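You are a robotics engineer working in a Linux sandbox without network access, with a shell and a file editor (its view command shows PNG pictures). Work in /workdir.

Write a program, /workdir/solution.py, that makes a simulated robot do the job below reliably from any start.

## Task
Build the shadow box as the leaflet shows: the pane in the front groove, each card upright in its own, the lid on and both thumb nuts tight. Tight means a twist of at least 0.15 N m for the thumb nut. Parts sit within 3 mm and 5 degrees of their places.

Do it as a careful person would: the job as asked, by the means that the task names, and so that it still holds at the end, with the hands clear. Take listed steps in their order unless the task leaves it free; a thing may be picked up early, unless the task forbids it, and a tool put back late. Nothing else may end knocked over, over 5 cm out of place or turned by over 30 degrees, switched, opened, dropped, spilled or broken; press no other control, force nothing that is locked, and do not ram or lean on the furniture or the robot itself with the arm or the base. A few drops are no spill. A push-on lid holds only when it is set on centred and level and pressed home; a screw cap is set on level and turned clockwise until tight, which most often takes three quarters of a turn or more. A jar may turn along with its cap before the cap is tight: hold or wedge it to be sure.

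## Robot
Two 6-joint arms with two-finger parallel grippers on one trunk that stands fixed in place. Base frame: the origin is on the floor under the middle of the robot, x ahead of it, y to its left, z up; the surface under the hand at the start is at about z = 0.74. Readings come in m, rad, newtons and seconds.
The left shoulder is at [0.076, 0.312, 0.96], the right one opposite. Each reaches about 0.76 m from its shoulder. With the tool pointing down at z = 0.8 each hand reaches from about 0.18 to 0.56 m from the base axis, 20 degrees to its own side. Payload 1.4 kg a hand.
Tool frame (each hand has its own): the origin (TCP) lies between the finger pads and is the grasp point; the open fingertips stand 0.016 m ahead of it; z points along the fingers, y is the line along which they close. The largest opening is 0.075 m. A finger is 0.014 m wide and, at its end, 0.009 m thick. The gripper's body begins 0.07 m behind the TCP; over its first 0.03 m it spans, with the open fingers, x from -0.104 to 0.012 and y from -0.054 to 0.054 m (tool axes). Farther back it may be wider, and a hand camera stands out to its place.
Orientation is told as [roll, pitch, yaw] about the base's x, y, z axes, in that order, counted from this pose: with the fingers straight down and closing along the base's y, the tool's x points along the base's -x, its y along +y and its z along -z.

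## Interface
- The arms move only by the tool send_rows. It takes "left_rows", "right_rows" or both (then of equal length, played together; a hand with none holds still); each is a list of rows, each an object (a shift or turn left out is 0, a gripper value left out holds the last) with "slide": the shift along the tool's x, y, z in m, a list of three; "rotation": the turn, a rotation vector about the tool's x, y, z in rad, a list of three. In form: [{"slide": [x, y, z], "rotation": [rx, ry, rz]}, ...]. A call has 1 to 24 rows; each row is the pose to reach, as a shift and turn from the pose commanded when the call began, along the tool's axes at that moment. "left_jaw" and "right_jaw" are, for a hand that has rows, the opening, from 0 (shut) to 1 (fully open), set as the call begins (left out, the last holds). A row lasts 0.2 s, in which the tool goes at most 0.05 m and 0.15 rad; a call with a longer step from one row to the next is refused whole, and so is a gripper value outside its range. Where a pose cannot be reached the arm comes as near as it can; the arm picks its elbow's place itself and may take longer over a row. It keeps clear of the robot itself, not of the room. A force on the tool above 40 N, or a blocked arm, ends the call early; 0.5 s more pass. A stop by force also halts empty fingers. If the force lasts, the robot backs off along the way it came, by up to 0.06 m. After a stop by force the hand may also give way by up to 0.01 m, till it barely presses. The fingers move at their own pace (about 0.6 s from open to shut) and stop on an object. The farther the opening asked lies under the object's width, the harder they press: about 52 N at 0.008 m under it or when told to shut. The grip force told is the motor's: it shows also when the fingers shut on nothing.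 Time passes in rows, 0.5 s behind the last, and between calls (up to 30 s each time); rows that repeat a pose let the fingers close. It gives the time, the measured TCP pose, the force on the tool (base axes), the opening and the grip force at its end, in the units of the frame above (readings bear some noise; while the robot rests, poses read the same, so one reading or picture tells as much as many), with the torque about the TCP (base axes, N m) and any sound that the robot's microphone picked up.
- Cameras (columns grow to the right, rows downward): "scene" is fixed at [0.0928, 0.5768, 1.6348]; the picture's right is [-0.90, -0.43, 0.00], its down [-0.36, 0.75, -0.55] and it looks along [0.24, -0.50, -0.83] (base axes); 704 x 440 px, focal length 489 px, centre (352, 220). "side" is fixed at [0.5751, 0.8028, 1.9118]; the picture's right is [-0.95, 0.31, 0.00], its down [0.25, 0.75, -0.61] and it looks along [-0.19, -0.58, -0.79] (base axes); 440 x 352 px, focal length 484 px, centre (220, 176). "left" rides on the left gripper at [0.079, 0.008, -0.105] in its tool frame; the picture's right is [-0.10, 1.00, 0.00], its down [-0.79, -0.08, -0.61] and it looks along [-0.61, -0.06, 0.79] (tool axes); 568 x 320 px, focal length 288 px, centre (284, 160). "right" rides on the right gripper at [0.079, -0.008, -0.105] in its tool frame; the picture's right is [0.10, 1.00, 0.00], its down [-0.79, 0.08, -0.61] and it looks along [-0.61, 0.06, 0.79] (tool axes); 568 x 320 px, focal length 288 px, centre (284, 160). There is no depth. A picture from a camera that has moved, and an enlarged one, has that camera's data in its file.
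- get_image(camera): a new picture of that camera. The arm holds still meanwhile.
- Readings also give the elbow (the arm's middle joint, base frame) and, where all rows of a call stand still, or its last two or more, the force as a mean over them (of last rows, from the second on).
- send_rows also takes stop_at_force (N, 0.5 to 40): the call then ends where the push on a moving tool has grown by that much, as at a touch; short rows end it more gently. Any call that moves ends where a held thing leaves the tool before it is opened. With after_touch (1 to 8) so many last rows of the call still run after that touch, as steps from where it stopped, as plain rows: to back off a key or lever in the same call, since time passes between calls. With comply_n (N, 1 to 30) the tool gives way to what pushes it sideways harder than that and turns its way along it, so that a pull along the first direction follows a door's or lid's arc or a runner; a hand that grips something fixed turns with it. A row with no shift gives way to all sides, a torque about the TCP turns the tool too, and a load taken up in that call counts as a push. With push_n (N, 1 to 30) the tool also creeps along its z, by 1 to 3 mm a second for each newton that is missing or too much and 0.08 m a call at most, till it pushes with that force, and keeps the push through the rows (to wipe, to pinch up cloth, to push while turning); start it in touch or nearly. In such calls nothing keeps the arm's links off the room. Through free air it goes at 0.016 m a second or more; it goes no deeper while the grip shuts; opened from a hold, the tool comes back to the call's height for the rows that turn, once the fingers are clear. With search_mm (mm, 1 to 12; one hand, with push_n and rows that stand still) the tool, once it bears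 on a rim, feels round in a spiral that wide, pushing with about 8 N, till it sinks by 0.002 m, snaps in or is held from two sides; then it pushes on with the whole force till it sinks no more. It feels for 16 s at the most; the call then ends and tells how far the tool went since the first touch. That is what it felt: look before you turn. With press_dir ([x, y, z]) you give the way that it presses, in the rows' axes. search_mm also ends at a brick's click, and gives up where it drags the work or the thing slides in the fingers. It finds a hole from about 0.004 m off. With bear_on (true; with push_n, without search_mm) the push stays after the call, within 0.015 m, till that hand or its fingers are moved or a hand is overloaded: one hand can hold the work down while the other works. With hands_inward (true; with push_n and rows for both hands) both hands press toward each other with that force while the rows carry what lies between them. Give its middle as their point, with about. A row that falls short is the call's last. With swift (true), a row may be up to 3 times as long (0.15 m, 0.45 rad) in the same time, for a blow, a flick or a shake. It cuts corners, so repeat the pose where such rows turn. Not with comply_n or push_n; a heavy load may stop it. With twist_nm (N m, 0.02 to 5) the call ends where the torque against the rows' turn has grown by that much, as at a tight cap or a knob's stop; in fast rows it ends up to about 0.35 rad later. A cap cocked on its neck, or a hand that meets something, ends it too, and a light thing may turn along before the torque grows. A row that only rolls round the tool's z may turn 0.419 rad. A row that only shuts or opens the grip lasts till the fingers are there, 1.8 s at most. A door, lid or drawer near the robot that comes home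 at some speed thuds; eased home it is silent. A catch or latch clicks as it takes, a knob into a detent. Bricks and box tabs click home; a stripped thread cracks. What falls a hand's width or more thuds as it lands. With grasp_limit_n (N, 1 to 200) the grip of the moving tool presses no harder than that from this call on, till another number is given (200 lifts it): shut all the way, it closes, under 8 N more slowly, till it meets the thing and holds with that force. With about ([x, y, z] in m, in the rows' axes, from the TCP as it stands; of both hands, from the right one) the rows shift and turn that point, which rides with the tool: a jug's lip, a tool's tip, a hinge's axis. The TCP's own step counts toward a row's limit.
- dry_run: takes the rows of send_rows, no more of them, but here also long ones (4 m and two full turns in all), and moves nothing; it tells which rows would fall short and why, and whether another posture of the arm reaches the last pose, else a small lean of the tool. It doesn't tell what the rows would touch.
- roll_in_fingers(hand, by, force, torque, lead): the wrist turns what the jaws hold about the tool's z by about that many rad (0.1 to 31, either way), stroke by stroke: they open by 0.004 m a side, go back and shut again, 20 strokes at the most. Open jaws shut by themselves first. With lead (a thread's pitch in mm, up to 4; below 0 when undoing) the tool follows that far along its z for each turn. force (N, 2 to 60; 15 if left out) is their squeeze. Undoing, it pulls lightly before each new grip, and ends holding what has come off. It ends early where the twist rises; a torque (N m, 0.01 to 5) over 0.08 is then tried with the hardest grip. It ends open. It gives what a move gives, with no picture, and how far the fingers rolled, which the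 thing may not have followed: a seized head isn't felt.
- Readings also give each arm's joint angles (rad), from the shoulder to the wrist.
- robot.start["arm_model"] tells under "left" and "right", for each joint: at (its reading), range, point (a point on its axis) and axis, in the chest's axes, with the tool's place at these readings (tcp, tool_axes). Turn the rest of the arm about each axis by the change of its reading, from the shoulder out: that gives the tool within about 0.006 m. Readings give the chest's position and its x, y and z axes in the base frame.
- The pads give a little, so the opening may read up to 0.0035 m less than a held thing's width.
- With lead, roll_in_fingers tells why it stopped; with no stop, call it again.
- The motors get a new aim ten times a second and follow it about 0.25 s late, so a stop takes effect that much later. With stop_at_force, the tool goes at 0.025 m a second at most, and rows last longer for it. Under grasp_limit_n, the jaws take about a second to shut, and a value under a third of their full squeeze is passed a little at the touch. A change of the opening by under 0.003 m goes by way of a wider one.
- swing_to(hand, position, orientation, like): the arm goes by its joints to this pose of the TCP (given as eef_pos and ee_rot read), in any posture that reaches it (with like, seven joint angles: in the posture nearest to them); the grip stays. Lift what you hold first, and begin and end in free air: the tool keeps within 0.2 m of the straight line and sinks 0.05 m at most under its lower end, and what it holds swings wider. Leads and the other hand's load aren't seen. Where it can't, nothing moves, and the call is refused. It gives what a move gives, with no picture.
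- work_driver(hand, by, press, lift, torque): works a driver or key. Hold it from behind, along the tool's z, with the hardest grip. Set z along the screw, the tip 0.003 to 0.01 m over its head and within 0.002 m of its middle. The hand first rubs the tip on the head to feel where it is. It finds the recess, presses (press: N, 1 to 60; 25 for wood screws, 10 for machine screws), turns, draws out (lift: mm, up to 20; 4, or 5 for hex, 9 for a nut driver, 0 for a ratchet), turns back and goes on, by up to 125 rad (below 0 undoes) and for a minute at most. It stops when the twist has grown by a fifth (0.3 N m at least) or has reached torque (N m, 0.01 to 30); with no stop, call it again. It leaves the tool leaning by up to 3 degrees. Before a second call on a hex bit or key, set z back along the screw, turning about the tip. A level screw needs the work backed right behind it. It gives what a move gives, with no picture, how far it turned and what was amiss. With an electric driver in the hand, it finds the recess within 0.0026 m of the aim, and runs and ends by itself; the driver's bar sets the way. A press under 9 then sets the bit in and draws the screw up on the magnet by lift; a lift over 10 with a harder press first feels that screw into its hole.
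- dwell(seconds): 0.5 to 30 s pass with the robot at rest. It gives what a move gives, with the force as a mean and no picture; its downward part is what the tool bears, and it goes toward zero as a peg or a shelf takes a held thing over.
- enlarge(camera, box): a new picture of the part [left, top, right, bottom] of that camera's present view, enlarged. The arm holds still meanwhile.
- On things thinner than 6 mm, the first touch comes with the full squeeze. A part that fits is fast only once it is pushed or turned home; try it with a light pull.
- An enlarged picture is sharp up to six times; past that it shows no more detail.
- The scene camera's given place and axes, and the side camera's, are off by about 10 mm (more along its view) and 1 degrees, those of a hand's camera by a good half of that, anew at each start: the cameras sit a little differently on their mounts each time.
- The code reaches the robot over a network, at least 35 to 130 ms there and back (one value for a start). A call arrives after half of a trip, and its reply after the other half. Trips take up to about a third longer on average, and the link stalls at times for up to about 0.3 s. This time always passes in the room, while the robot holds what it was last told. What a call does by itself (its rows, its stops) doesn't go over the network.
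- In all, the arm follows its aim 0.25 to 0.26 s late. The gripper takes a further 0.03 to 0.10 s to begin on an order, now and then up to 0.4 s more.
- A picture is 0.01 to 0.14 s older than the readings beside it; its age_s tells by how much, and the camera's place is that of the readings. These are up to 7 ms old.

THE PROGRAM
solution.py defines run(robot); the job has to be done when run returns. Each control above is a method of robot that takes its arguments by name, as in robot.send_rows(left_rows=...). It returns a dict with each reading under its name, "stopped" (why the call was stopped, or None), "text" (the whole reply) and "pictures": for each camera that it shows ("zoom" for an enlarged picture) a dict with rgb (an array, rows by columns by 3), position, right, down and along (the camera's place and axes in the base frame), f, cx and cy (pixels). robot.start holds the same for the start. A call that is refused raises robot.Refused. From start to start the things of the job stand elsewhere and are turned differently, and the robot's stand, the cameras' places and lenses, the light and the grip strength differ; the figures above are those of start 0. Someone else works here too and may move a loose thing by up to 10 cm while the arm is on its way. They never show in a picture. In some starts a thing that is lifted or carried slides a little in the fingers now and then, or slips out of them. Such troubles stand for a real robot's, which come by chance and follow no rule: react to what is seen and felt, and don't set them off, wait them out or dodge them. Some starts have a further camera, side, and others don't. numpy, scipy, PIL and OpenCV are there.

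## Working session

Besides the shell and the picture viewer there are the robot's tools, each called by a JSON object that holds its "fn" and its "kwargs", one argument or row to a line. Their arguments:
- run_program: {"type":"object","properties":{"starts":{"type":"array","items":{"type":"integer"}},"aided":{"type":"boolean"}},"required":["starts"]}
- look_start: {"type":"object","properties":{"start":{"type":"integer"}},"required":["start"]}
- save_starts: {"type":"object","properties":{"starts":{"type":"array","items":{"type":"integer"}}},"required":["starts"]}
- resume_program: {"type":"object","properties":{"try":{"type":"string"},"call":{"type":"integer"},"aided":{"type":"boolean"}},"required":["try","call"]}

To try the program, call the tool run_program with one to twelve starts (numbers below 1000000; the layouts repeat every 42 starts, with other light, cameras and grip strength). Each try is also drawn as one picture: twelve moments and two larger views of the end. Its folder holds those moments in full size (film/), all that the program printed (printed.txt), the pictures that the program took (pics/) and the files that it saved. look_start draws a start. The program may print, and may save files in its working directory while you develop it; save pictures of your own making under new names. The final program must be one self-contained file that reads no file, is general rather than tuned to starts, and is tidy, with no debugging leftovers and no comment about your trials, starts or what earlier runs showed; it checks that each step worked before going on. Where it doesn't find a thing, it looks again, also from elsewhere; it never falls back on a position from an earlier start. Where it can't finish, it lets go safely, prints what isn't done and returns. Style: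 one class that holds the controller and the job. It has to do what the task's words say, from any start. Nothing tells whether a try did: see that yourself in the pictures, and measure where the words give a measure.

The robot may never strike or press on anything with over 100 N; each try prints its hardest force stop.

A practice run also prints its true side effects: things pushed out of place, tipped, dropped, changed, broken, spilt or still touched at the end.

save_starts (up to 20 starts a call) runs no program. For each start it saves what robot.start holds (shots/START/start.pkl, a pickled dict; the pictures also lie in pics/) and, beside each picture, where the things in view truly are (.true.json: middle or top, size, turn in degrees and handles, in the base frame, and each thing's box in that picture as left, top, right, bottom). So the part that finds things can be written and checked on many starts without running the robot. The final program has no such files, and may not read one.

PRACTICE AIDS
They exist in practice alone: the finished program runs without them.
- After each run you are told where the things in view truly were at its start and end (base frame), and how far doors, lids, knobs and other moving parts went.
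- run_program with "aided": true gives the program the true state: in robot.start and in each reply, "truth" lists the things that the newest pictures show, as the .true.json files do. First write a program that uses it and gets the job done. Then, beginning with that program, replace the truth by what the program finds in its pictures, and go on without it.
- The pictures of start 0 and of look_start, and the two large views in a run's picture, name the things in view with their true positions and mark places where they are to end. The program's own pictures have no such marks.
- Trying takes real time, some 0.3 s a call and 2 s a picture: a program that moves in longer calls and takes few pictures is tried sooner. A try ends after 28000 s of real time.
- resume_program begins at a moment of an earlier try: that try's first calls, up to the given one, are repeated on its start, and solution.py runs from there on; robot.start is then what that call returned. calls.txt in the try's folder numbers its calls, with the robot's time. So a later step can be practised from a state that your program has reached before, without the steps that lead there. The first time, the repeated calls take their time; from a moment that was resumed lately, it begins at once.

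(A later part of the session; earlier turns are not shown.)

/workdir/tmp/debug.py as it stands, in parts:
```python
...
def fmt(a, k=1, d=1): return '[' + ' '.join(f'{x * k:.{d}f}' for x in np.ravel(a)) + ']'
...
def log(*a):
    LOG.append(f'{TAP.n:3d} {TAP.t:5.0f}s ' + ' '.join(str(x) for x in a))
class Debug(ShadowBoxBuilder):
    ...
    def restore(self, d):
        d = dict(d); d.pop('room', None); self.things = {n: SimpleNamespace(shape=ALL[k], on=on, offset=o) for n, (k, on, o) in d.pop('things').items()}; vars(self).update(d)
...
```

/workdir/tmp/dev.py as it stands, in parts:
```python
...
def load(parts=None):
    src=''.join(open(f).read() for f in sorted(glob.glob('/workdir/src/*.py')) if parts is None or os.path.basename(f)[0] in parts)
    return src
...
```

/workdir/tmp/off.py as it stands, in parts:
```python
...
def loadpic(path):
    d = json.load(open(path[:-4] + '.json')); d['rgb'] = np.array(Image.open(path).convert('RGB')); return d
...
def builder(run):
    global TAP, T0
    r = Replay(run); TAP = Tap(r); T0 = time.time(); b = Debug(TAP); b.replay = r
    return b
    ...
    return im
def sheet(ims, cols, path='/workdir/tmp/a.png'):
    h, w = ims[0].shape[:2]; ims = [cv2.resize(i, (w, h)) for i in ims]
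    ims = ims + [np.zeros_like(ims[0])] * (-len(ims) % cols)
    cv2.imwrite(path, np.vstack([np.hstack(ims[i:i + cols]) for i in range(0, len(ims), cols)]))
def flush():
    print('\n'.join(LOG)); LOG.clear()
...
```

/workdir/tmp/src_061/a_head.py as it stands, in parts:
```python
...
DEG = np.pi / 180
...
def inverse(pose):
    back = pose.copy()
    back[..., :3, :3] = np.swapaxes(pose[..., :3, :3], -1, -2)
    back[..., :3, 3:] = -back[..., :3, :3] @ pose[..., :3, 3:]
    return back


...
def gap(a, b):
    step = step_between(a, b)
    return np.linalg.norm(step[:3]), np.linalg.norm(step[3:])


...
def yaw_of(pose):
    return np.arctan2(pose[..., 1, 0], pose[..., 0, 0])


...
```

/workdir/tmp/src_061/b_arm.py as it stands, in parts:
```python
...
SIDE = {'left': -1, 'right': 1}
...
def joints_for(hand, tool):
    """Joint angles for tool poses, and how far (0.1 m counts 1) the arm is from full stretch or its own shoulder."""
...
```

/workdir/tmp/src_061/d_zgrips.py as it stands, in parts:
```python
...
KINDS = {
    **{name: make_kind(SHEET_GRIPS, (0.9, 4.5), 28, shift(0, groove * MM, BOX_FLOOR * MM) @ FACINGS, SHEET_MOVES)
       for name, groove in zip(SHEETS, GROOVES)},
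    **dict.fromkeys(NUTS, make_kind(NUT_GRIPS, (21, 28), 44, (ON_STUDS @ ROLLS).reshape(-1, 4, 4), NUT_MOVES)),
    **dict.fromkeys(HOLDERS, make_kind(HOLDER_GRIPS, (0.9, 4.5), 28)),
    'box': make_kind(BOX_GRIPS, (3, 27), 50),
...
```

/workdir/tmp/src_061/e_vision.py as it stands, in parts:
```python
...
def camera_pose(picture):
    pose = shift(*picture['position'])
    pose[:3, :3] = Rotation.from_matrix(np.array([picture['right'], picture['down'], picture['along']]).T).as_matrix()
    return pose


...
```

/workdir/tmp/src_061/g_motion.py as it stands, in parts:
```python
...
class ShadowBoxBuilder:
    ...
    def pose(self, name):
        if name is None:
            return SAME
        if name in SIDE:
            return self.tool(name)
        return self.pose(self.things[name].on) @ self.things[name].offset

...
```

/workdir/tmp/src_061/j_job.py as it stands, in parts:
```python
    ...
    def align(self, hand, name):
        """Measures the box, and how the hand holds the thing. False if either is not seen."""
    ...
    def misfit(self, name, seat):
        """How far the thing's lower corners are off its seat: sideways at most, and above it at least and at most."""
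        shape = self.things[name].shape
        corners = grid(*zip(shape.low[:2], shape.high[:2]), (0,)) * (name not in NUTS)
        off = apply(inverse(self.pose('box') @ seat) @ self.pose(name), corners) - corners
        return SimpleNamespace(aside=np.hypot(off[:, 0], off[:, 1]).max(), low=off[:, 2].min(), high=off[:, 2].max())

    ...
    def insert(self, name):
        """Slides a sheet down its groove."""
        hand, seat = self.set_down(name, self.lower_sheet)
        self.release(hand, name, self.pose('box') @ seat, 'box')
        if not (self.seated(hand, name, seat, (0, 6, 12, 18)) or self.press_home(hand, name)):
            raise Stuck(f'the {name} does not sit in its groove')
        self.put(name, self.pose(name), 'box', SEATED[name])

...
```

{"fn": "run_program", "kwargs": {
  "starts": [595,624],
  "aided": true
}}

```text
start 595: the program ran to its end; ended at 189 s after 105 calls; force stops 0; side effects: none; picture: runs/062_start595/film.png
truly, at the start (base frame, m): box frame middle [0.414, -0.076, 0.808], turned 107.0 degrees; front pane middle [0.434, -0.308, 0.796], turned -96.0 degrees; snow card middle [0.496, 0.207, 0.796], turned -64.0 degrees; fir card middle [0.481, -0.313, 0.796], turned -96.0 degrees; village card middle [0.453, 0.186, 0.796], turned -64.0 degrees; hill card middle [0.529, -0.318, 0.796], turned -96.0 degrees; mountain card middle [0.539, 0.228, 0.796], turned -64.0 degrees; sky card middle [0.577, -0.323, 0.796], turned -96.0 degrees; backing card middle [0.582, 0.249, 0.796], turned -64.0 degrees; frame lid middle [0.337, 0.138, 0.753], turned -90.0 degrees; thumb nut middle [0.3, -0.231, 0.747], turned 54.0 degrees; thumb nut middle [0.367, -0.268, 0.747], turned 70.0 degrees; ribbon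 reel middle [0.385, 0.505, 0.749], turned -80.0 degrees; red mailer right inner wall middle [0.393, 0.635, 0.741], turned to -0.0 degrees (shut 90.0, open 0.0); red mailer right wall top middle [0.393, 0.665, 0.741], turned to -0.0 degrees (shut 90.0, open 0.0); red mailer right front ear middle [0.315, 0.704, 0.741], turned to -0.0 degrees (shut 90.0, open 0.0)
truly, at the end (base frame, m): box frame middle [0.38, -0.047, 0.808], turned 164.0 degrees; front pane middle [0.413, -0.3, 0.796], turned -101.0 degrees; snow card middle [0.495, 0.207, 0.796], turned -64.0 degrees; fir card middle [0.462, -0.309, 0.796], turned -101.0 degrees; village card middle [0.452, 0.186, 0.796], turned -64.0 degrees; hill card middle [0.509, -0.318, 0.796], turned -101.0 degrees; mountain card middle [0.538, 0.227, 0.796], turned -64.0 degrees; sky card middle [0.556, -0.327, 0.796], turned -101.0 degrees; backing card middle [0.369, -0.088, 0.808], turned -16.0 degrees; frame lid middle [0.337, 0.138, 0.753], turned -90.0 degrees; thumb nut middle [0.3, -0.231, 0.747], turned 54.0 degrees; thumb nut middle [0.367, -0.268, 0.747], turned 70.0 degrees; card holder middle [0.485, -0.314, 0.754], turned -101.0 degrees; card holder middle [0.517, 0.217, 0.754], turned -64.0 degrees
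truly, parts that move: red mailer right inner wall turns from 90 (shut) to 0 (open) degrees: -0 at the start, -0 to -0 on the way, -0 at the end; red mailer right wall top turns from 90 (shut) to 0 (open) degrees: -0 at the start, -0 to -0 on the way, -0 at the end; red mailer right front ear turns from 90 (shut) to 0 (open) degrees: -0 at the start, -0 to -0 on the way, -0 at the end

start 624: the program ran to its end; ended at 198 s after 113 calls; force stops 1, the hardest at 40 N; side effects: none; picture: runs/062_start624/film.png
truly, at the start (base frame, m): box frame middle [0.424, -0.112, 0.808], turned 68.0 degrees; front pane middle [0.4, -0.382, 0.796], turned -82.0 degrees; snow card middle [0.481, 0.131, 0.796], turned -89.0 degrees; fir card middle [0.447, -0.375, 0.796], turned -82.0 degrees; village card middle [0.433, 0.13, 0.796], turned -89.0 degrees; hill card middle [0.495, -0.368, 0.796], turned -82.0 degrees; mountain card middle [0.529, 0.132, 0.796], turned -89.0 degrees; sky card middle [0.542, -0.361, 0.796], turned -82.0 degrees; backing card middle [0.577, 0.133, 0.796], turned -89.0 degrees; frame lid middle [0.29, 0.117, 0.753], turned -89.0 degrees; thumb nut middle [0.238, -0.233, 0.747], turned 97.0 degrees; thumb nut middle [0.336, -0.358, 0.747], turned -60.0 degrees; ribbon reel middle [0.335, 0.455, 0.749], turned -80.0 degrees; red mailer right inner wall middle [0.343, 0.585, 0.741], turned to -0.0 degrees (shut 90.0, open 0.0); card holder middle [0.471, -0.372, 0.754], turned -82.0 degrees; red mailer right wall top middle [0.343, 0.615, 0.741], turned to -0.0 degrees (shut 90.0, open 0.0)
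truly, at the end (base frame, m): box frame middle [0.417, -0.114, 0.808], turned 88.0 degrees; front pane middle [0.4, -0.382, 0.796], turned -82.0 degrees; snow card middle [0.464, 0.145, 0.796], turned -88.0 degrees; fir card middle [0.447, -0.375, 0.796], turned -82.0 degrees; village card middle [0.416, 0.14, 0.796], turned -88.0 degrees; hill card middle [0.495, -0.368, 0.796], turned -82.0 degrees; mountain card middle [0.512, 0.143, 0.796], turned -88.0 degrees; sky card middle [0.542, -0.361, 0.796], turned -82.0 degrees; backing card middle [0.375, -0.114, 0.808], turned -92.0 degrees; frame lid middle [0.29, 0.117, 0.753], turned -89.0 degrees; thumb nut middle [0.238, -0.233, 0.747], turned 97.0 degrees; thumb nut middle [0.336, -0.358, 0.747], turned -60.0 degrees; card holder middle [0.488, 0.142, 0.754], turned -88.0 degrees; shadow box leaflet middle [0.725, -0.139, 0.873], turned -89.0 degrees; card holder middle [0.471, -0.372, 0.754], turned -82.0 degrees
truly, parts that move: red mailer right inner wall turns from 90 (shut) to 0 (open) degrees: -0 at the start, -0 to -0 on the way, -0 at the end; red mailer right wall top turns from 90 (shut) to 0 (open) degrees: -0 at the start, -0 to -0 on the way, -0 at the end
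```

```bash
cd /workdir && grep -E "GRASP|ALIGN|slide l|INSPECT|!" runs/062_start595/log.txt | tail -18 | cut -c1-190 | sed 's/ \+/ /g'; echo; grep -A22 -m1 SHOVE runs/062_start624/log.txt | cut -c1-200 | sed 's/ \+/ /g'; grep "!" runs/062_start624/log.txt | cut -c1-250; python -c "
import json
for n in ('127_left','131_left','135_left','144_left'):
    d=json.load(open('runs/061_start595/pics/'+n+'.json')); print(n,d['position'],d['right'],d['along'])"
```

```text
 58 107s GRASP box right [-77 0 110] tilt -0
 76 145s GRASP backing left [-30 0 101] tilt -20
 79 152s slide l [2.8 1.5 -35.2] left [0.8 0.5 1.6][-0.0 -0.0 0.5] F [-5.6 0.5 -0.2] w 28.3
 80 154s slide l [0.3 0.4 -25.8] left [0.7 0.4 1.2][-0.1 -0.1 0.4] F [0.0 0.2 0.6] w 28.3
 82 158s slide l [-20.8 0.3 130.0] left [1.7 -5.3 -0.4][1.3 0.6 -0.5] F [-6.4 -0.8 -1.9] w 1.2
 88 173s ALIGN True [-6.6 2.0 133.3][1.3 1.4 -0.4] mid believed [-5.4 0.9 133.3] true [-6.8 0.5 133.0] tilt 2
 89 176s slide l [4.0 -1.3 -29.1] left [-2.9 -0.8 -1.8][0.6 -0.8 -0.3] F [1.9 -3.3 -0.3] w 1.2
 90 176s slide l [1.9 -1.4 2.7] left [-1.6 -0.1 -0.7][0.2 -0.3 -0.2] F [1.4 -2.3 0.8] w 1.2
 91 177s slide l [1.2 -0.4 1.2] left [-0.7 0.6 -0.5][0.1 -0.2 -0.1] F [-1.5 3.1 -1.9] w 1.2
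 92 178s slide l [0.6 0.4 0.7] left [-0.2 0.8 -0.1][0.0 -0.1 -0.1] F [-1.3 1.4 -0.7] w 1.2
 94 178s ALIGN True [-1.4 -1.1 106.0][0.2 0.3 -0.2] mid believed [-1.1 -1.2 106.0] true [-1.2 -1.0 106.0] tilt 0
 95 180s slide l [1.1 0.8 -18.2] left [-0.6 -0.5 -0.4][0.2 -0.3 -0.0] F [1.5 -2.6 0.2] w 1.2
 97 180s ALIGN True [-0.3 0.5 86.1][-0.1 0.6 0.4] mid believed [0.2 0.6 86.1] true [-0.5 0.2 86.0] tilt 0
 98 183s slide l [-0.9 -0.5 -31.4] left [-0.1 -0.7 -0.4][-0.0 -0.0 0.5] F [2.4 -3.7 1.0] w 1.2
100 183s ALIGN True [0.6 0.3 54.4][-0.2 0.0 0.2] mid believed [0.6 0.4 54.4] true [0.5 0.5 54.0] tilt 1
101 186s slide l [-0.7 -0.5 -32.4] left [0.9 -0.1 3.1][-0.3 0.2 0.3] F [-0.8 1.6 0.9] w 1.2
103 189s slide l [0.0 0.0 60.0] left [1.2 0.1 -1.9][-0.3 0.4 -0.0] F [-1.8 1.8 -0.6] w 16.5
105 189s INSPECT backing [0.4 -0.2 0.3] true [0.7 -0.4 0.0] yaw -16.0 tilt 0 box [0.38, -0.047] 164.0

 45 55s SHOVE box [-1.6 13.8 0.0][0.0 0.0 20.9]
 45 55s GRASP box right [-77 0 110] tilt -0
 46 100s travel r [0.386 -0.175 0.905] left [1.2 1.9 0.3] room 0.43 free 25 w 50.0
 47 100s find box [47] share 0.77 n 504 [0.6 3.2 0.7][0.3 -0.4 0.4] 0.2s
 48 102s slide r [-0.8 2.6 -30.5] left [0.5 0.6 0.7][-0.6 0.1 -0.2] F [-0.2 0.1 0.1] w 50.0
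 49 104s slide r [-0.3 0.7 -24.7] left [0.6 0.5 0.7][-0.5 0.1 -0.2] F [1.4 0.6 0.0] w 50.0
 50 106s grasped True w 24.4
 51 107s slide r [0.0 0.0 26.0] left [1.6 8.6 -9.2][-2.9 0.5 -0.1] F [0.7 0.6 -13.3] w 24.4
 52 110s slide r [18.3 7.7 9.4] left [4.4 7.6 -4.1][-2.7 1.2 -0.2] F [-5.1 -1.5 -10.6] w 24.4
 53 110s slide r [-4.5 7.8 3.7] left [4.2 5.0 -3.5][-2.0 1.1 -0.1] F [1.7 0.8 -10.1] w 24.4
 54 111s slide r [-4.3 5.2 3.2] left [2.5 3.8 -2.2][-1.5 0.6 0.2] F [-0.8 -1.0 -11.2] w 24.4
 55 112s slide r [-2.5 3.8 2.1] left [2.1 2.7 -2.1][-1.1 0.5 0.2] F [-1.9 -0.6 -10.7] w 24.4
 56 113s slide r [-2.1 2.8 2.1] left [1.9 1.9 -2.0][-0.8 0.4 0.2] F [1.1 0.5 -11.1] w 24.4
 57 114s slide r [0.0 0.0 -26.0] left [0.2 0.4 4.9][0.4 0.0 -0.1] F [3.6 -3.2 -1.5] w 24.4
 59 117s slide r [0.0 0.0 60.0] left [-3.2 -7.6 1.7][2.4 -0.9 0.3] F [1.0 -0.3 -0.7] w 50.3
 60 117s find box [60] share 0.73 n 494 [-2.0 -1.5 1.9][0.1 -0.4 -0.4] 0.1s
 60 117s shoved, off [-5.1 -4.3 1.9][0.1 -0.4 -0.3] err [-12.6 8.5 3.9] 1.7 tilt 0
 60 117s GRASP backing left [-8 0 100] tilt -30
 61 122s travel l [0.560 0.157 0.899] left [-2.0 -1.4 -0.8] room 0.13 free 40 w 28.5
 62 122s find village holder [62] share 0.12 n 100 [-4.5 10.1 2.0][-0.4 -0.0 -2.6] 0.3s
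 62 122s find village holder [62] share 0.14 n 156 [32.5 32.1 2.8][0.3 0.3 -5.6] 0.9s
 64 126s find village holder [64] share 0.64 n 607 [2.0 8.7 2.8][-1.2 -0.2 -0.6] 0.4s
 65 129s ! send_rows | stopped in row 3 (left hand): the force on the tool changed by as much as was asked; the commanded pose now lies on the row's line, as far along as the tool got
 65   129s   ! send_rows | stopped in row 3 (left hand): the force on the tool changed by as much as was asked; the commanded pose now lies on the row's line, as far along as the tool got
 67   132s   ! send_rows | stops so far: 1, the hardest at 40 N stopped in row 2 (left hand): the force on the tool passed its limit at 40 N (the readings are from after the stop); the commanded pose is now the measured one
127_left [0.2768, -0.0467, 1.0214] [0.5795, 0.8147, -0.0225] [0.781, -0.5629, -0.2704]
131_left [0.2799, -0.0428, 1.0186] [0.6323, 0.7745, -0.0186] [0.7399, -0.6108, -0.2817]
135_left [0.2831, -0.0473, 1.0054] [0.6299, 0.7763, -0.0225] [0.7497, -0.6155, -0.2434]
144_left [0.2702, -0.0041, 1.0294] [0.6645, 0.7472, -0.0073] [0.722, -0.6447, -0.2511]
```

```bash
cd /workdir/runs/061_start595/pics && python - <<'EOF'
import cv2, numpy as np
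ims = []
for n in ['131_left', '135_left', '144_left']:
    i = cv2.resize(cv2.imread(n + '.png')[0:170, 190:450], (440, 288), interpolation=cv2.INTER_CUBIC); cv2.putText(i, n, (4, 16), 0, .6, (255, 255, 255), 2); ims.append(i)
for n, box in [('130_zoom', (120, 0, 460, 260)), ('134_zoom', (120, 0, 460, 260)), ('143_zoom', (180, 0, 520, 280))]:
    im = cv2.imread(n + '.png'); k = im.shape[1] / 568; x0, y0, x1, y1 = [int(v * k) for v in box]
    i = cv2.resize(im[y0:y1, x0:x1], (440, 330), interpolation=cv2.INTER_CUBIC); cv2.putText(i, n, (4, 16), 0, .6, (255, 255, 255), 2); ims.append(i)
cv2.imwrite('/workdir/tmp/a.png', np.vstack([np.hstack(ims[:3]), np.hstack(ims[3:])]))
EOF
```

```text
(no output)
```

View /workdir/tmp/a.png

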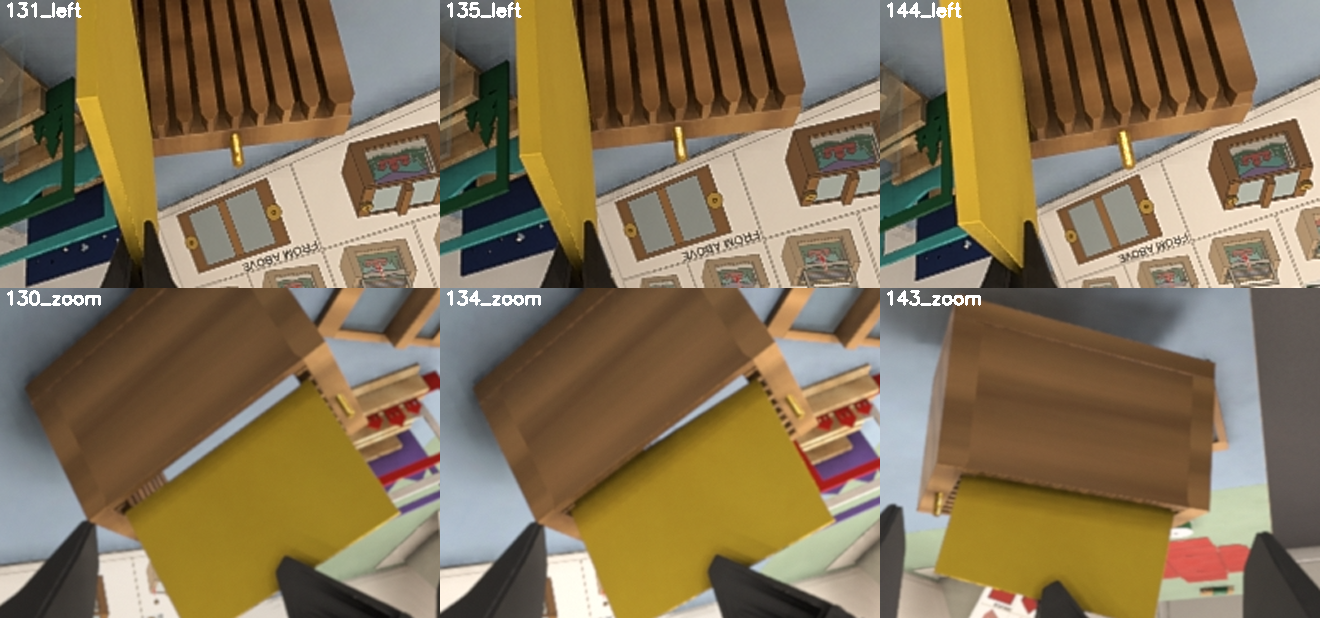

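```bash
mkdir -p /tmp/w && cd /tmp/w && rm -f *.jpg && cat > /tmp/t3.py <<'EOF'
exec(open('/workdir/tmp/off.py').read())
b = builder('/workdir/runs/062_start595'); r = b.replay
mount0 = {h: b.mount[h].copy() for h in SIDE}
k = min(k for k in r.states if k > 83); b.restore(r.states[k]); b.now = dict([c[3] for c in r.calls if c[0] <= k and 'left_joint angles' in c[3]][-1])
P = '/workdir/runs/061_start595/pics/'
queue = []
class Fake:
    start = r.start
    def get_image(s, **kw): TAP.n = int(queue[0][:3]); return {'pictures': {'x': loadpic(P + queue.pop(0) + '.png')}}
    enlarge = get_image
b.robot = Fake()
def setarm(hand, n):
    tool = camera_pose(loadpic(P + n + '.png')) @ inverse(mount0[hand])
    b.now[hand + '_joint angles'] = np.insert(joints_for(hand, tool)[0], 2, 0)
seat = None
for far, near in (('103_zoom', '104_left'), ('111_zoom', '112_left'), ('119_zoom', '120_left'), ('126_zoom', '127_left'), ('130_zoom', '131_left'), ('134_zoom', '135_left')):
    setarm('right', far); setarm('left', near); queue[:] = [far, near]
    b.align('left', 'backing')
    seat = min(KINDS['backing'].seats, key=lambda s: gap(b.pose('box') @ s, b.pose('backing'))[1])
    o = b.misfit('backing', seat); log('   misfit', fmt([o.aside, o.low, o.high], 1e3), 'box', fmt(b.pose('box')[:3, 3], 1e3), f'{yaw_of(b.pose("box")) / DEG:.1f}', 'tool', fmt(b.tool('left')[:3, 3], 1e3))
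flush()
EOF
python /tmp/t3.py 2>&1 | cut -c1-150 | sed 's/ \+/ /g'; ls *.jpg | tr '\n' ' '
```

```text
104 0s find box [103] share 0.05 n 21 [-0.6 1.3 -3.3][0.3 0.4 -2.5] 0.1s
104 0s find box [103] share 0.75 n 392 [-43.8 14.5 -3.5][-0.3 1.1 -15.8] 0.3s
104 0s find box [104] share 0.67 n 182 [-41.0 20.7 -4.8][1.0 0.7 -15.5] 0.1s
104 0s find left [104, 103] share 0.36 n 119 [3.5 -0.5 -0.3][-0.6 9.5 0.4] 0.1s
104 0s find left [104, 103] share 0.59 n 192 [22.7 -0.3 -11.4][-0.5 9.8 -0.1] 0.8s
104 0s ALIGN True [30.9 47.3 106.9][8.9 -3.4 1.2] 
104 0s misfit [57.4 102.3 111.4] box [403.1 -66.5 737.6] 149.7 tool [416.0 -82.2 961.9]
112 0s find box [111] share 0.65 n 167 [-4.2 -1.0 1.0][-1.5 0.2 -3.7] 0.1s
112 0s find box [112] share 0.31 n 159 [-1.7 0.3 0.2][0.1 0.2 0.2] 0.1s
112 0s find left [112, 111] share 0.55 n 163 [1.2 -0.3 0.4][0.4 -0.4 0.1] 0.2s
112 0s ALIGN True [-5.0 -9.9 100.9][-1.3 0.2 -1.3] 
112 0s misfit [12.5 100.6 101.2] box [404.0 -66.7 738.1] 149.8 tool [371.7 -100.9 959.1]
120 0s find box [119] share 0.65 n 222 [-3.6 -1.0 0.4][-1.4 0.4 -4.3] 0.1s
120 0s find box [120] share 0.28 n 121 [-0.4 1.1 -1.0][-0.1 0.2 -0.1] 0.1s
120 0s find left [120, 119] share 0.49 n 159 [3.5 -0.3 1.4][0.1 0.1 -0.7] 0.2s
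120 0s ALIGN True [-2.4 1.4 101.3][0.1 0.1 -2.2] 
120 0s misfit [4.8 101.2 101.4] box [404.6 -64.8 737.5] 150.1 tool [380.1 -92.5 960.1]
127 0s find box [126] share 0.73 n 275 [-4.2 0.8 0.8][-1.5 0.1 -4.6] 0.1s
127 0s find box [127] share 0.16 n 60 [0.4 1.5 -0.6][-0.2 -0.0 -0.2] 0.1s
127 0s find left [127, 126] share 0.53 n 174 [-0.7 -0.1 1.0][-0.1 -0.2 -0.0] 0.2s
127 0s ALIGN True [2.7 3.1 106.9][0.3 -1.5 -1.9] 
127 0s misfit [6.2 105.1 108.7] box [404.4 -65.7 737.6] 150.1 tool [382.1 -93.2 965.0]
131 0s find box [130] share 0.65 n 213 [-3.4 0.2 1.0][-1.6 0.2 -4.4] 0.1s
131 0s find box [131] share 0.30 n 128 [-0.7 2.5 -0.1][-0.2 0.1 -0.4] 0.1s
131 0s find left [131, 130] share 0.55 n 162 [0.4 -0.1 1.3][-0.0 -0.0 -0.3] 0.2s
131 0s ALIGN True [-0.0 -1.4 103.0][0.1 -0.5 -5.7] 
131 0s misfit [8.4 102.4 103.6] box [404.8 -65.0 737.4] 150.1 tool [379.9 -95.6 960.8]
135 0s find box [134] share 0.64 n 197 [-3.7 1.4 1.2][-1.3 0.2 -4.2] 0.1s
135 0s find box [135] share 0.31 n 121 [-0.5 0.6 -0.6][-0.3 -0.1 -0.2] 0.1s
135 0s find left [135, 134] share 0.50 n 145 [-2.5 -0.0 0.2][-0.2 6.7 0.4] 0.2s
135 0s ALIGN True [-0.3 -2.3 96.3][0.5 4.2 -5.9] 
135 0s misfit [9.4 91.2 101.5] box [404.6 -65.2 737.1] 150.0 tool [384.7 -100.6 951.7]
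f103_box.jpg f103_left.jpg f104_box.jpg f104_left.jpg f111_box.jpg f111_left.jpg f112_box.jpg f112_left.jpg f119_box.jpg f119_left.jpg f120_box.jpg f120_left.jpg f126_box.jpg f126_left.jpg f127_box.jpg f127_left.jpg f130_box.jpg f130_left.jpg f131_box.jpg f131_left.jpg f134_box.jpg f134_left.jpg f135_box.jpg f135_left.jpg 
```

```bash
cd /tmp/w && python - <<'EOF'
import cv2, numpy as np, json
P = '/workdir/runs/061_start595/pics/'
ims = []
for n in [P + '087_right.png', P + '090_left.png', 'f103_left.jpg', 'f104_left.jpg', 'f111_box.jpg', 'f112_box.jpg']:
    i = cv2.resize(cv2.imread(n), (640, 360)); cv2.putText(i, n[-13:], (4, 16), 0, .6, (255, 255, 255), 2); ims.append(i)
cv2.imwrite('/workdir/tmp/a.png', np.vstack([np.hstack(ims[k:k + 2]) for k in range(0, 6, 2)]))
EOF
sed -n 72,86p /workdir/runs/061_start595/calls.txt | tr '\n' ';'; sed -n '/GRASP backing/,/ALIGN/p' /workdir/runs/062_start595/log.txt | cut -c1-130 | sed 's/ \+/ /g'
```

```text
72 139.1 s get_image;73 143.7 s send_rows;74 143.8 s get_image;75 146.2 s send_rows;76 148.0 s send_rows;77 149.4 s send_rows;78 151.9 s send_rows;79 154.3 s send_rows;80 155.8 s send_rows;81 159.5 s send_rows;82 164.8 s send_rows;83 170.2 s send_rows;84 171.0 s send_rows;85 171.1 s enlarge;86 171.2 s get_image; 76 145s GRASP backing left [-30 0 101] tilt -20
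 77 149s travel l [0.549 0.292 0.898] left [0.8 -0.4 -2.7] room 0.34 free 43 w 28.3
 78 149s find village holder [78] share 0.70 n 796 [-0.3 1.2 -0.3][-0.7 -0.5 -0.4] 0.5s
 79 152s slide l [2.8 1.5 -35.2] left [0.8 0.5 1.6][-0.0 -0.0 0.5] F [-5.6 0.5 -0.2] w 28.3
 80 154s slide l [0.3 0.4 -25.8] left [0.7 0.4 1.2][-0.1 -0.1 0.4] F [0.0 0.2 0.6] w 28.3
 81 155s grasped True w 1.2
 82 158s slide l [-20.8 0.3 130.0] left [1.7 -5.3 -0.4][1.3 0.6 -0.5] F [-6.4 -0.8 -1.9] w 1.2
 83 162s travel r [0.305 -0.288 1.290] left [5.0 -1.6 5.1] room 0.14 free 100 w 75.0
 84 167s travel l [0.331 -0.071 0.994] left [3.2 -2.4 2.1] room 0.25 free 29 w 1.2
 85 172s travel r [0.224 -0.208 1.039] left [4.6 -0.4 -1.8] room 0.26 free 37 w 75.0
 88 173s find box [87] share 0.77 n 390 [-3.3 -2.3 -2.0][-0.3 1.1 -0.5] 0.2s
 88 173s find box [88] share 0.84 n 486 [-3.4 1.7 -2.6][0.8 0.5 -0.1] 0.1s
 88 173s find left [88, 87] share 0.62 n 203 [-0.6 -0.1 -0.3][0.1 -0.1 -0.5] 0.1s
 88 173s ALIGN True [-6.6 2.0 133.3][1.3 1.4 -0.4] mid believed [-5.4 0.9 133.3] true [-6.8 0.5 133.0] tilt 2
```

View /workdir/tmp/a.png

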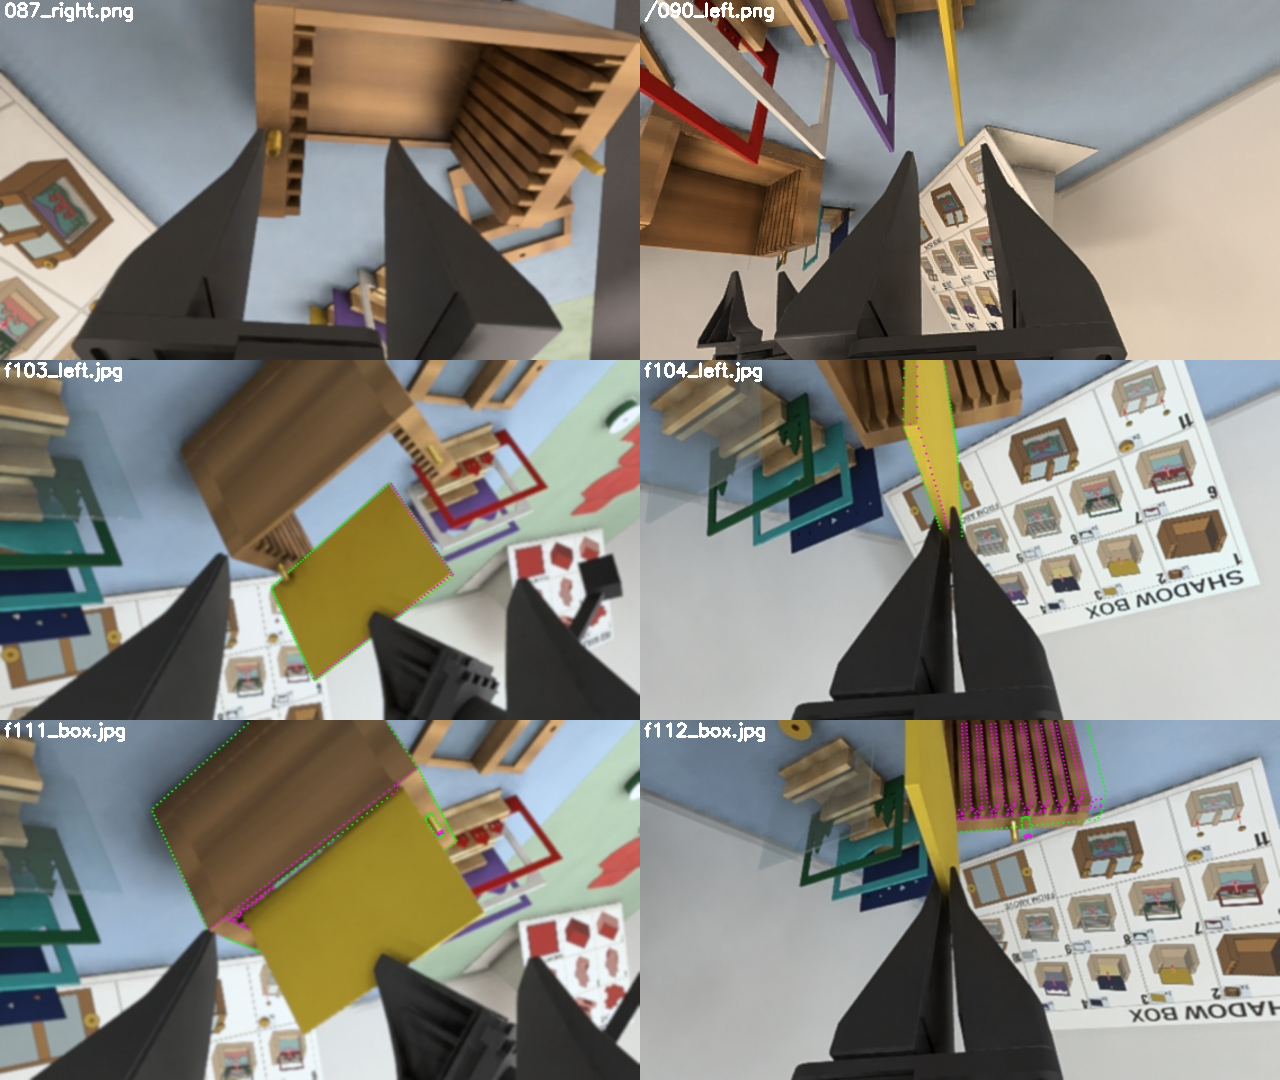

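```bash
cd /workdir && wc -l src/*.py && cat final.sh mk.sh && diff -rq src tmp/src_061; cp tmp/final_061.py solution.py; grep -n "def " src/j_job.py
```

```text
   100 src/a_head.py
    52 src/b_arm.py
   101 src/c_shapes.py
   129 src/d_parts.py
    53 src/d_zgrips.py
   223 src/e_vision.py
    77 src/f_space.py
   239 src/g_motion.py
   302 src/h_sight.py
   178 src/i_plan.py
   521 src/j_job.py
  1975 total
#!/bin/bash
cat src/*.py tmp/z_run.py > solution.py && python -c "import solution"
#!/bin/bash
# mk.sh [main-file]: development build
cat src/*.py tmp/debug.py ${1:-tmp/main.py} > solution.py && python -c "import solution"
4:    def approach(self, hand, name, grip):
9:    def grasp(self, hand, name, grip):
23:    def take(self, hand, name, grip):
37:    def pinch(self, hand, name):
43:    def release(self, hand, name, pose, on=None):
49:    def lay_down(self, hand, pose):
64:    def shove(self, hand, name, tool):
73:    def move(self, name, hand, grip, target):
85:    def arrange(self, part):
98:    def best_seat(self, hand, name, seats):
107:    def watch(self, hand, name, seat, anew=False):
133:    def watched_box(self, view):
141:    def observe(self, hand, name):
161:    def gauge(self, hand, views):
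175:    def align(self, hand, name):
190:    def misfit(self, name, seat):
197:    def inspect(self, hand, name, seat, heights):
209:    def seated(self, hand, name, seat, heights):
220:    def over(self, name, seat, height):
224:    def fetch(self, name):
234:    def centre(self, hand, name, seat, height, leeway):
247:    def lower(self, hand, name, seat, height):
250:    def set_down(self, name, lowering):
270:    def lower_sheet(self, hand, name, seat):
285:    def above_box(self, tools):
290:    def press_home(self, hand, name):
304:    def insert(self, name):
312:    def lower_lid(self, hand, name, seat):
321:    def put_lid_on(self, name):
328:    def touch_stud(self, hand, name, aim):
335:    def held_by_thread(self, hand, name, seat):
344:    def lower_nut(self, hand, name, seat):
346:        def heights():
350:        def at_thread(aside, above):
367:    def plan_stroke(self, hand, seat):
377:    def round_stud(self, seat, angles):
380:    def angle_on(self, hand, seat):
383:    def roll(self, hand, seat, end, **options):
390:    def regrip(self, hand, name, seat, angle):
401:    def tighten(self, hand, seat, start):
407:    def draw_back(self, seat, stud):
414:    def screw_on(self, name):
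440:    def swing_upright(self, name, leaning, depth):
457:    def recover_sheet(self, name):
477:    def recover_nut(self, name):
490:    def recover(self, hand, name):
495:    def carry_out(self, name):
508:    def build(self):
```

```bash
cd /workdir && cat /tmp/t3.py; cat tmp/z_run.py; cat tmp/ed.py
```

```text
exec(open('/workdir/tmp/off.py').read())
b = builder('/workdir/runs/062_start595'); r = b.replay
mount0 = {h: b.mount[h].copy() for h in SIDE}
k = min(k for k in r.states if k > 83); b.restore(r.states[k]); b.now = dict([c[3] for c in r.calls if c[0] <= k and 'left_joint angles' in c[3]][-1])
P = '/workdir/runs/061_start595/pics/'
queue = []
class Fake:
    start = r.start
    def get_image(s, **kw): TAP.n = int(queue[0][:3]); return {'pictures': {'x': loadpic(P + queue.pop(0) + '.png')}}
    enlarge = get_image
b.robot = Fake()
def setarm(hand, n):
    tool = camera_pose(loadpic(P + n + '.png')) @ inverse(mount0[hand])
    b.now[hand + '_joint angles'] = np.insert(joints_for(hand, tool)[0], 2, 0)
seat = None
for far, near in (('103_zoom', '104_left'), ('111_zoom', '112_left'), ('119_zoom', '120_left'), ('126_zoom', '127_left'), ('130_zoom', '131_left'), ('134_zoom', '135_left')):
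    setarm('right', far); setarm('left', near); queue[:] = [far, near]
    b.align('left', 'backing')
    seat = min(KINDS['backing'].seats, key=lambda s: gap(b.pose('box') @ s, b.pose('backing'))[1])
    o = b.misfit('backing', seat); log('   misfit', fmt([o.aside, o.low, o.high], 1e3), 'box', fmt(b.pose('box')[:3, 3], 1e3), f'{yaw_of(b.pose("box")) / DEG:.1f}', 'tool', fmt(b.tool('left')[:3, 3], 1e3))
flush()


def run(robot):
    ShadowBoxBuilder(robot).build()
def sub(p, a, b):
    p = '/workdir/' + p; s = open(p).read(); assert s.count(a) == 1, (p, a, s.count(a)); open(p, 'w').write(s.replace(a, b))
def between(p, a, b, new):
    p = '/workdir/' + p; s = open(p).read(); i = s.index(a); j = s.index(b, i); open(p, 'w').write(s[:i] + new + s[j:])
```

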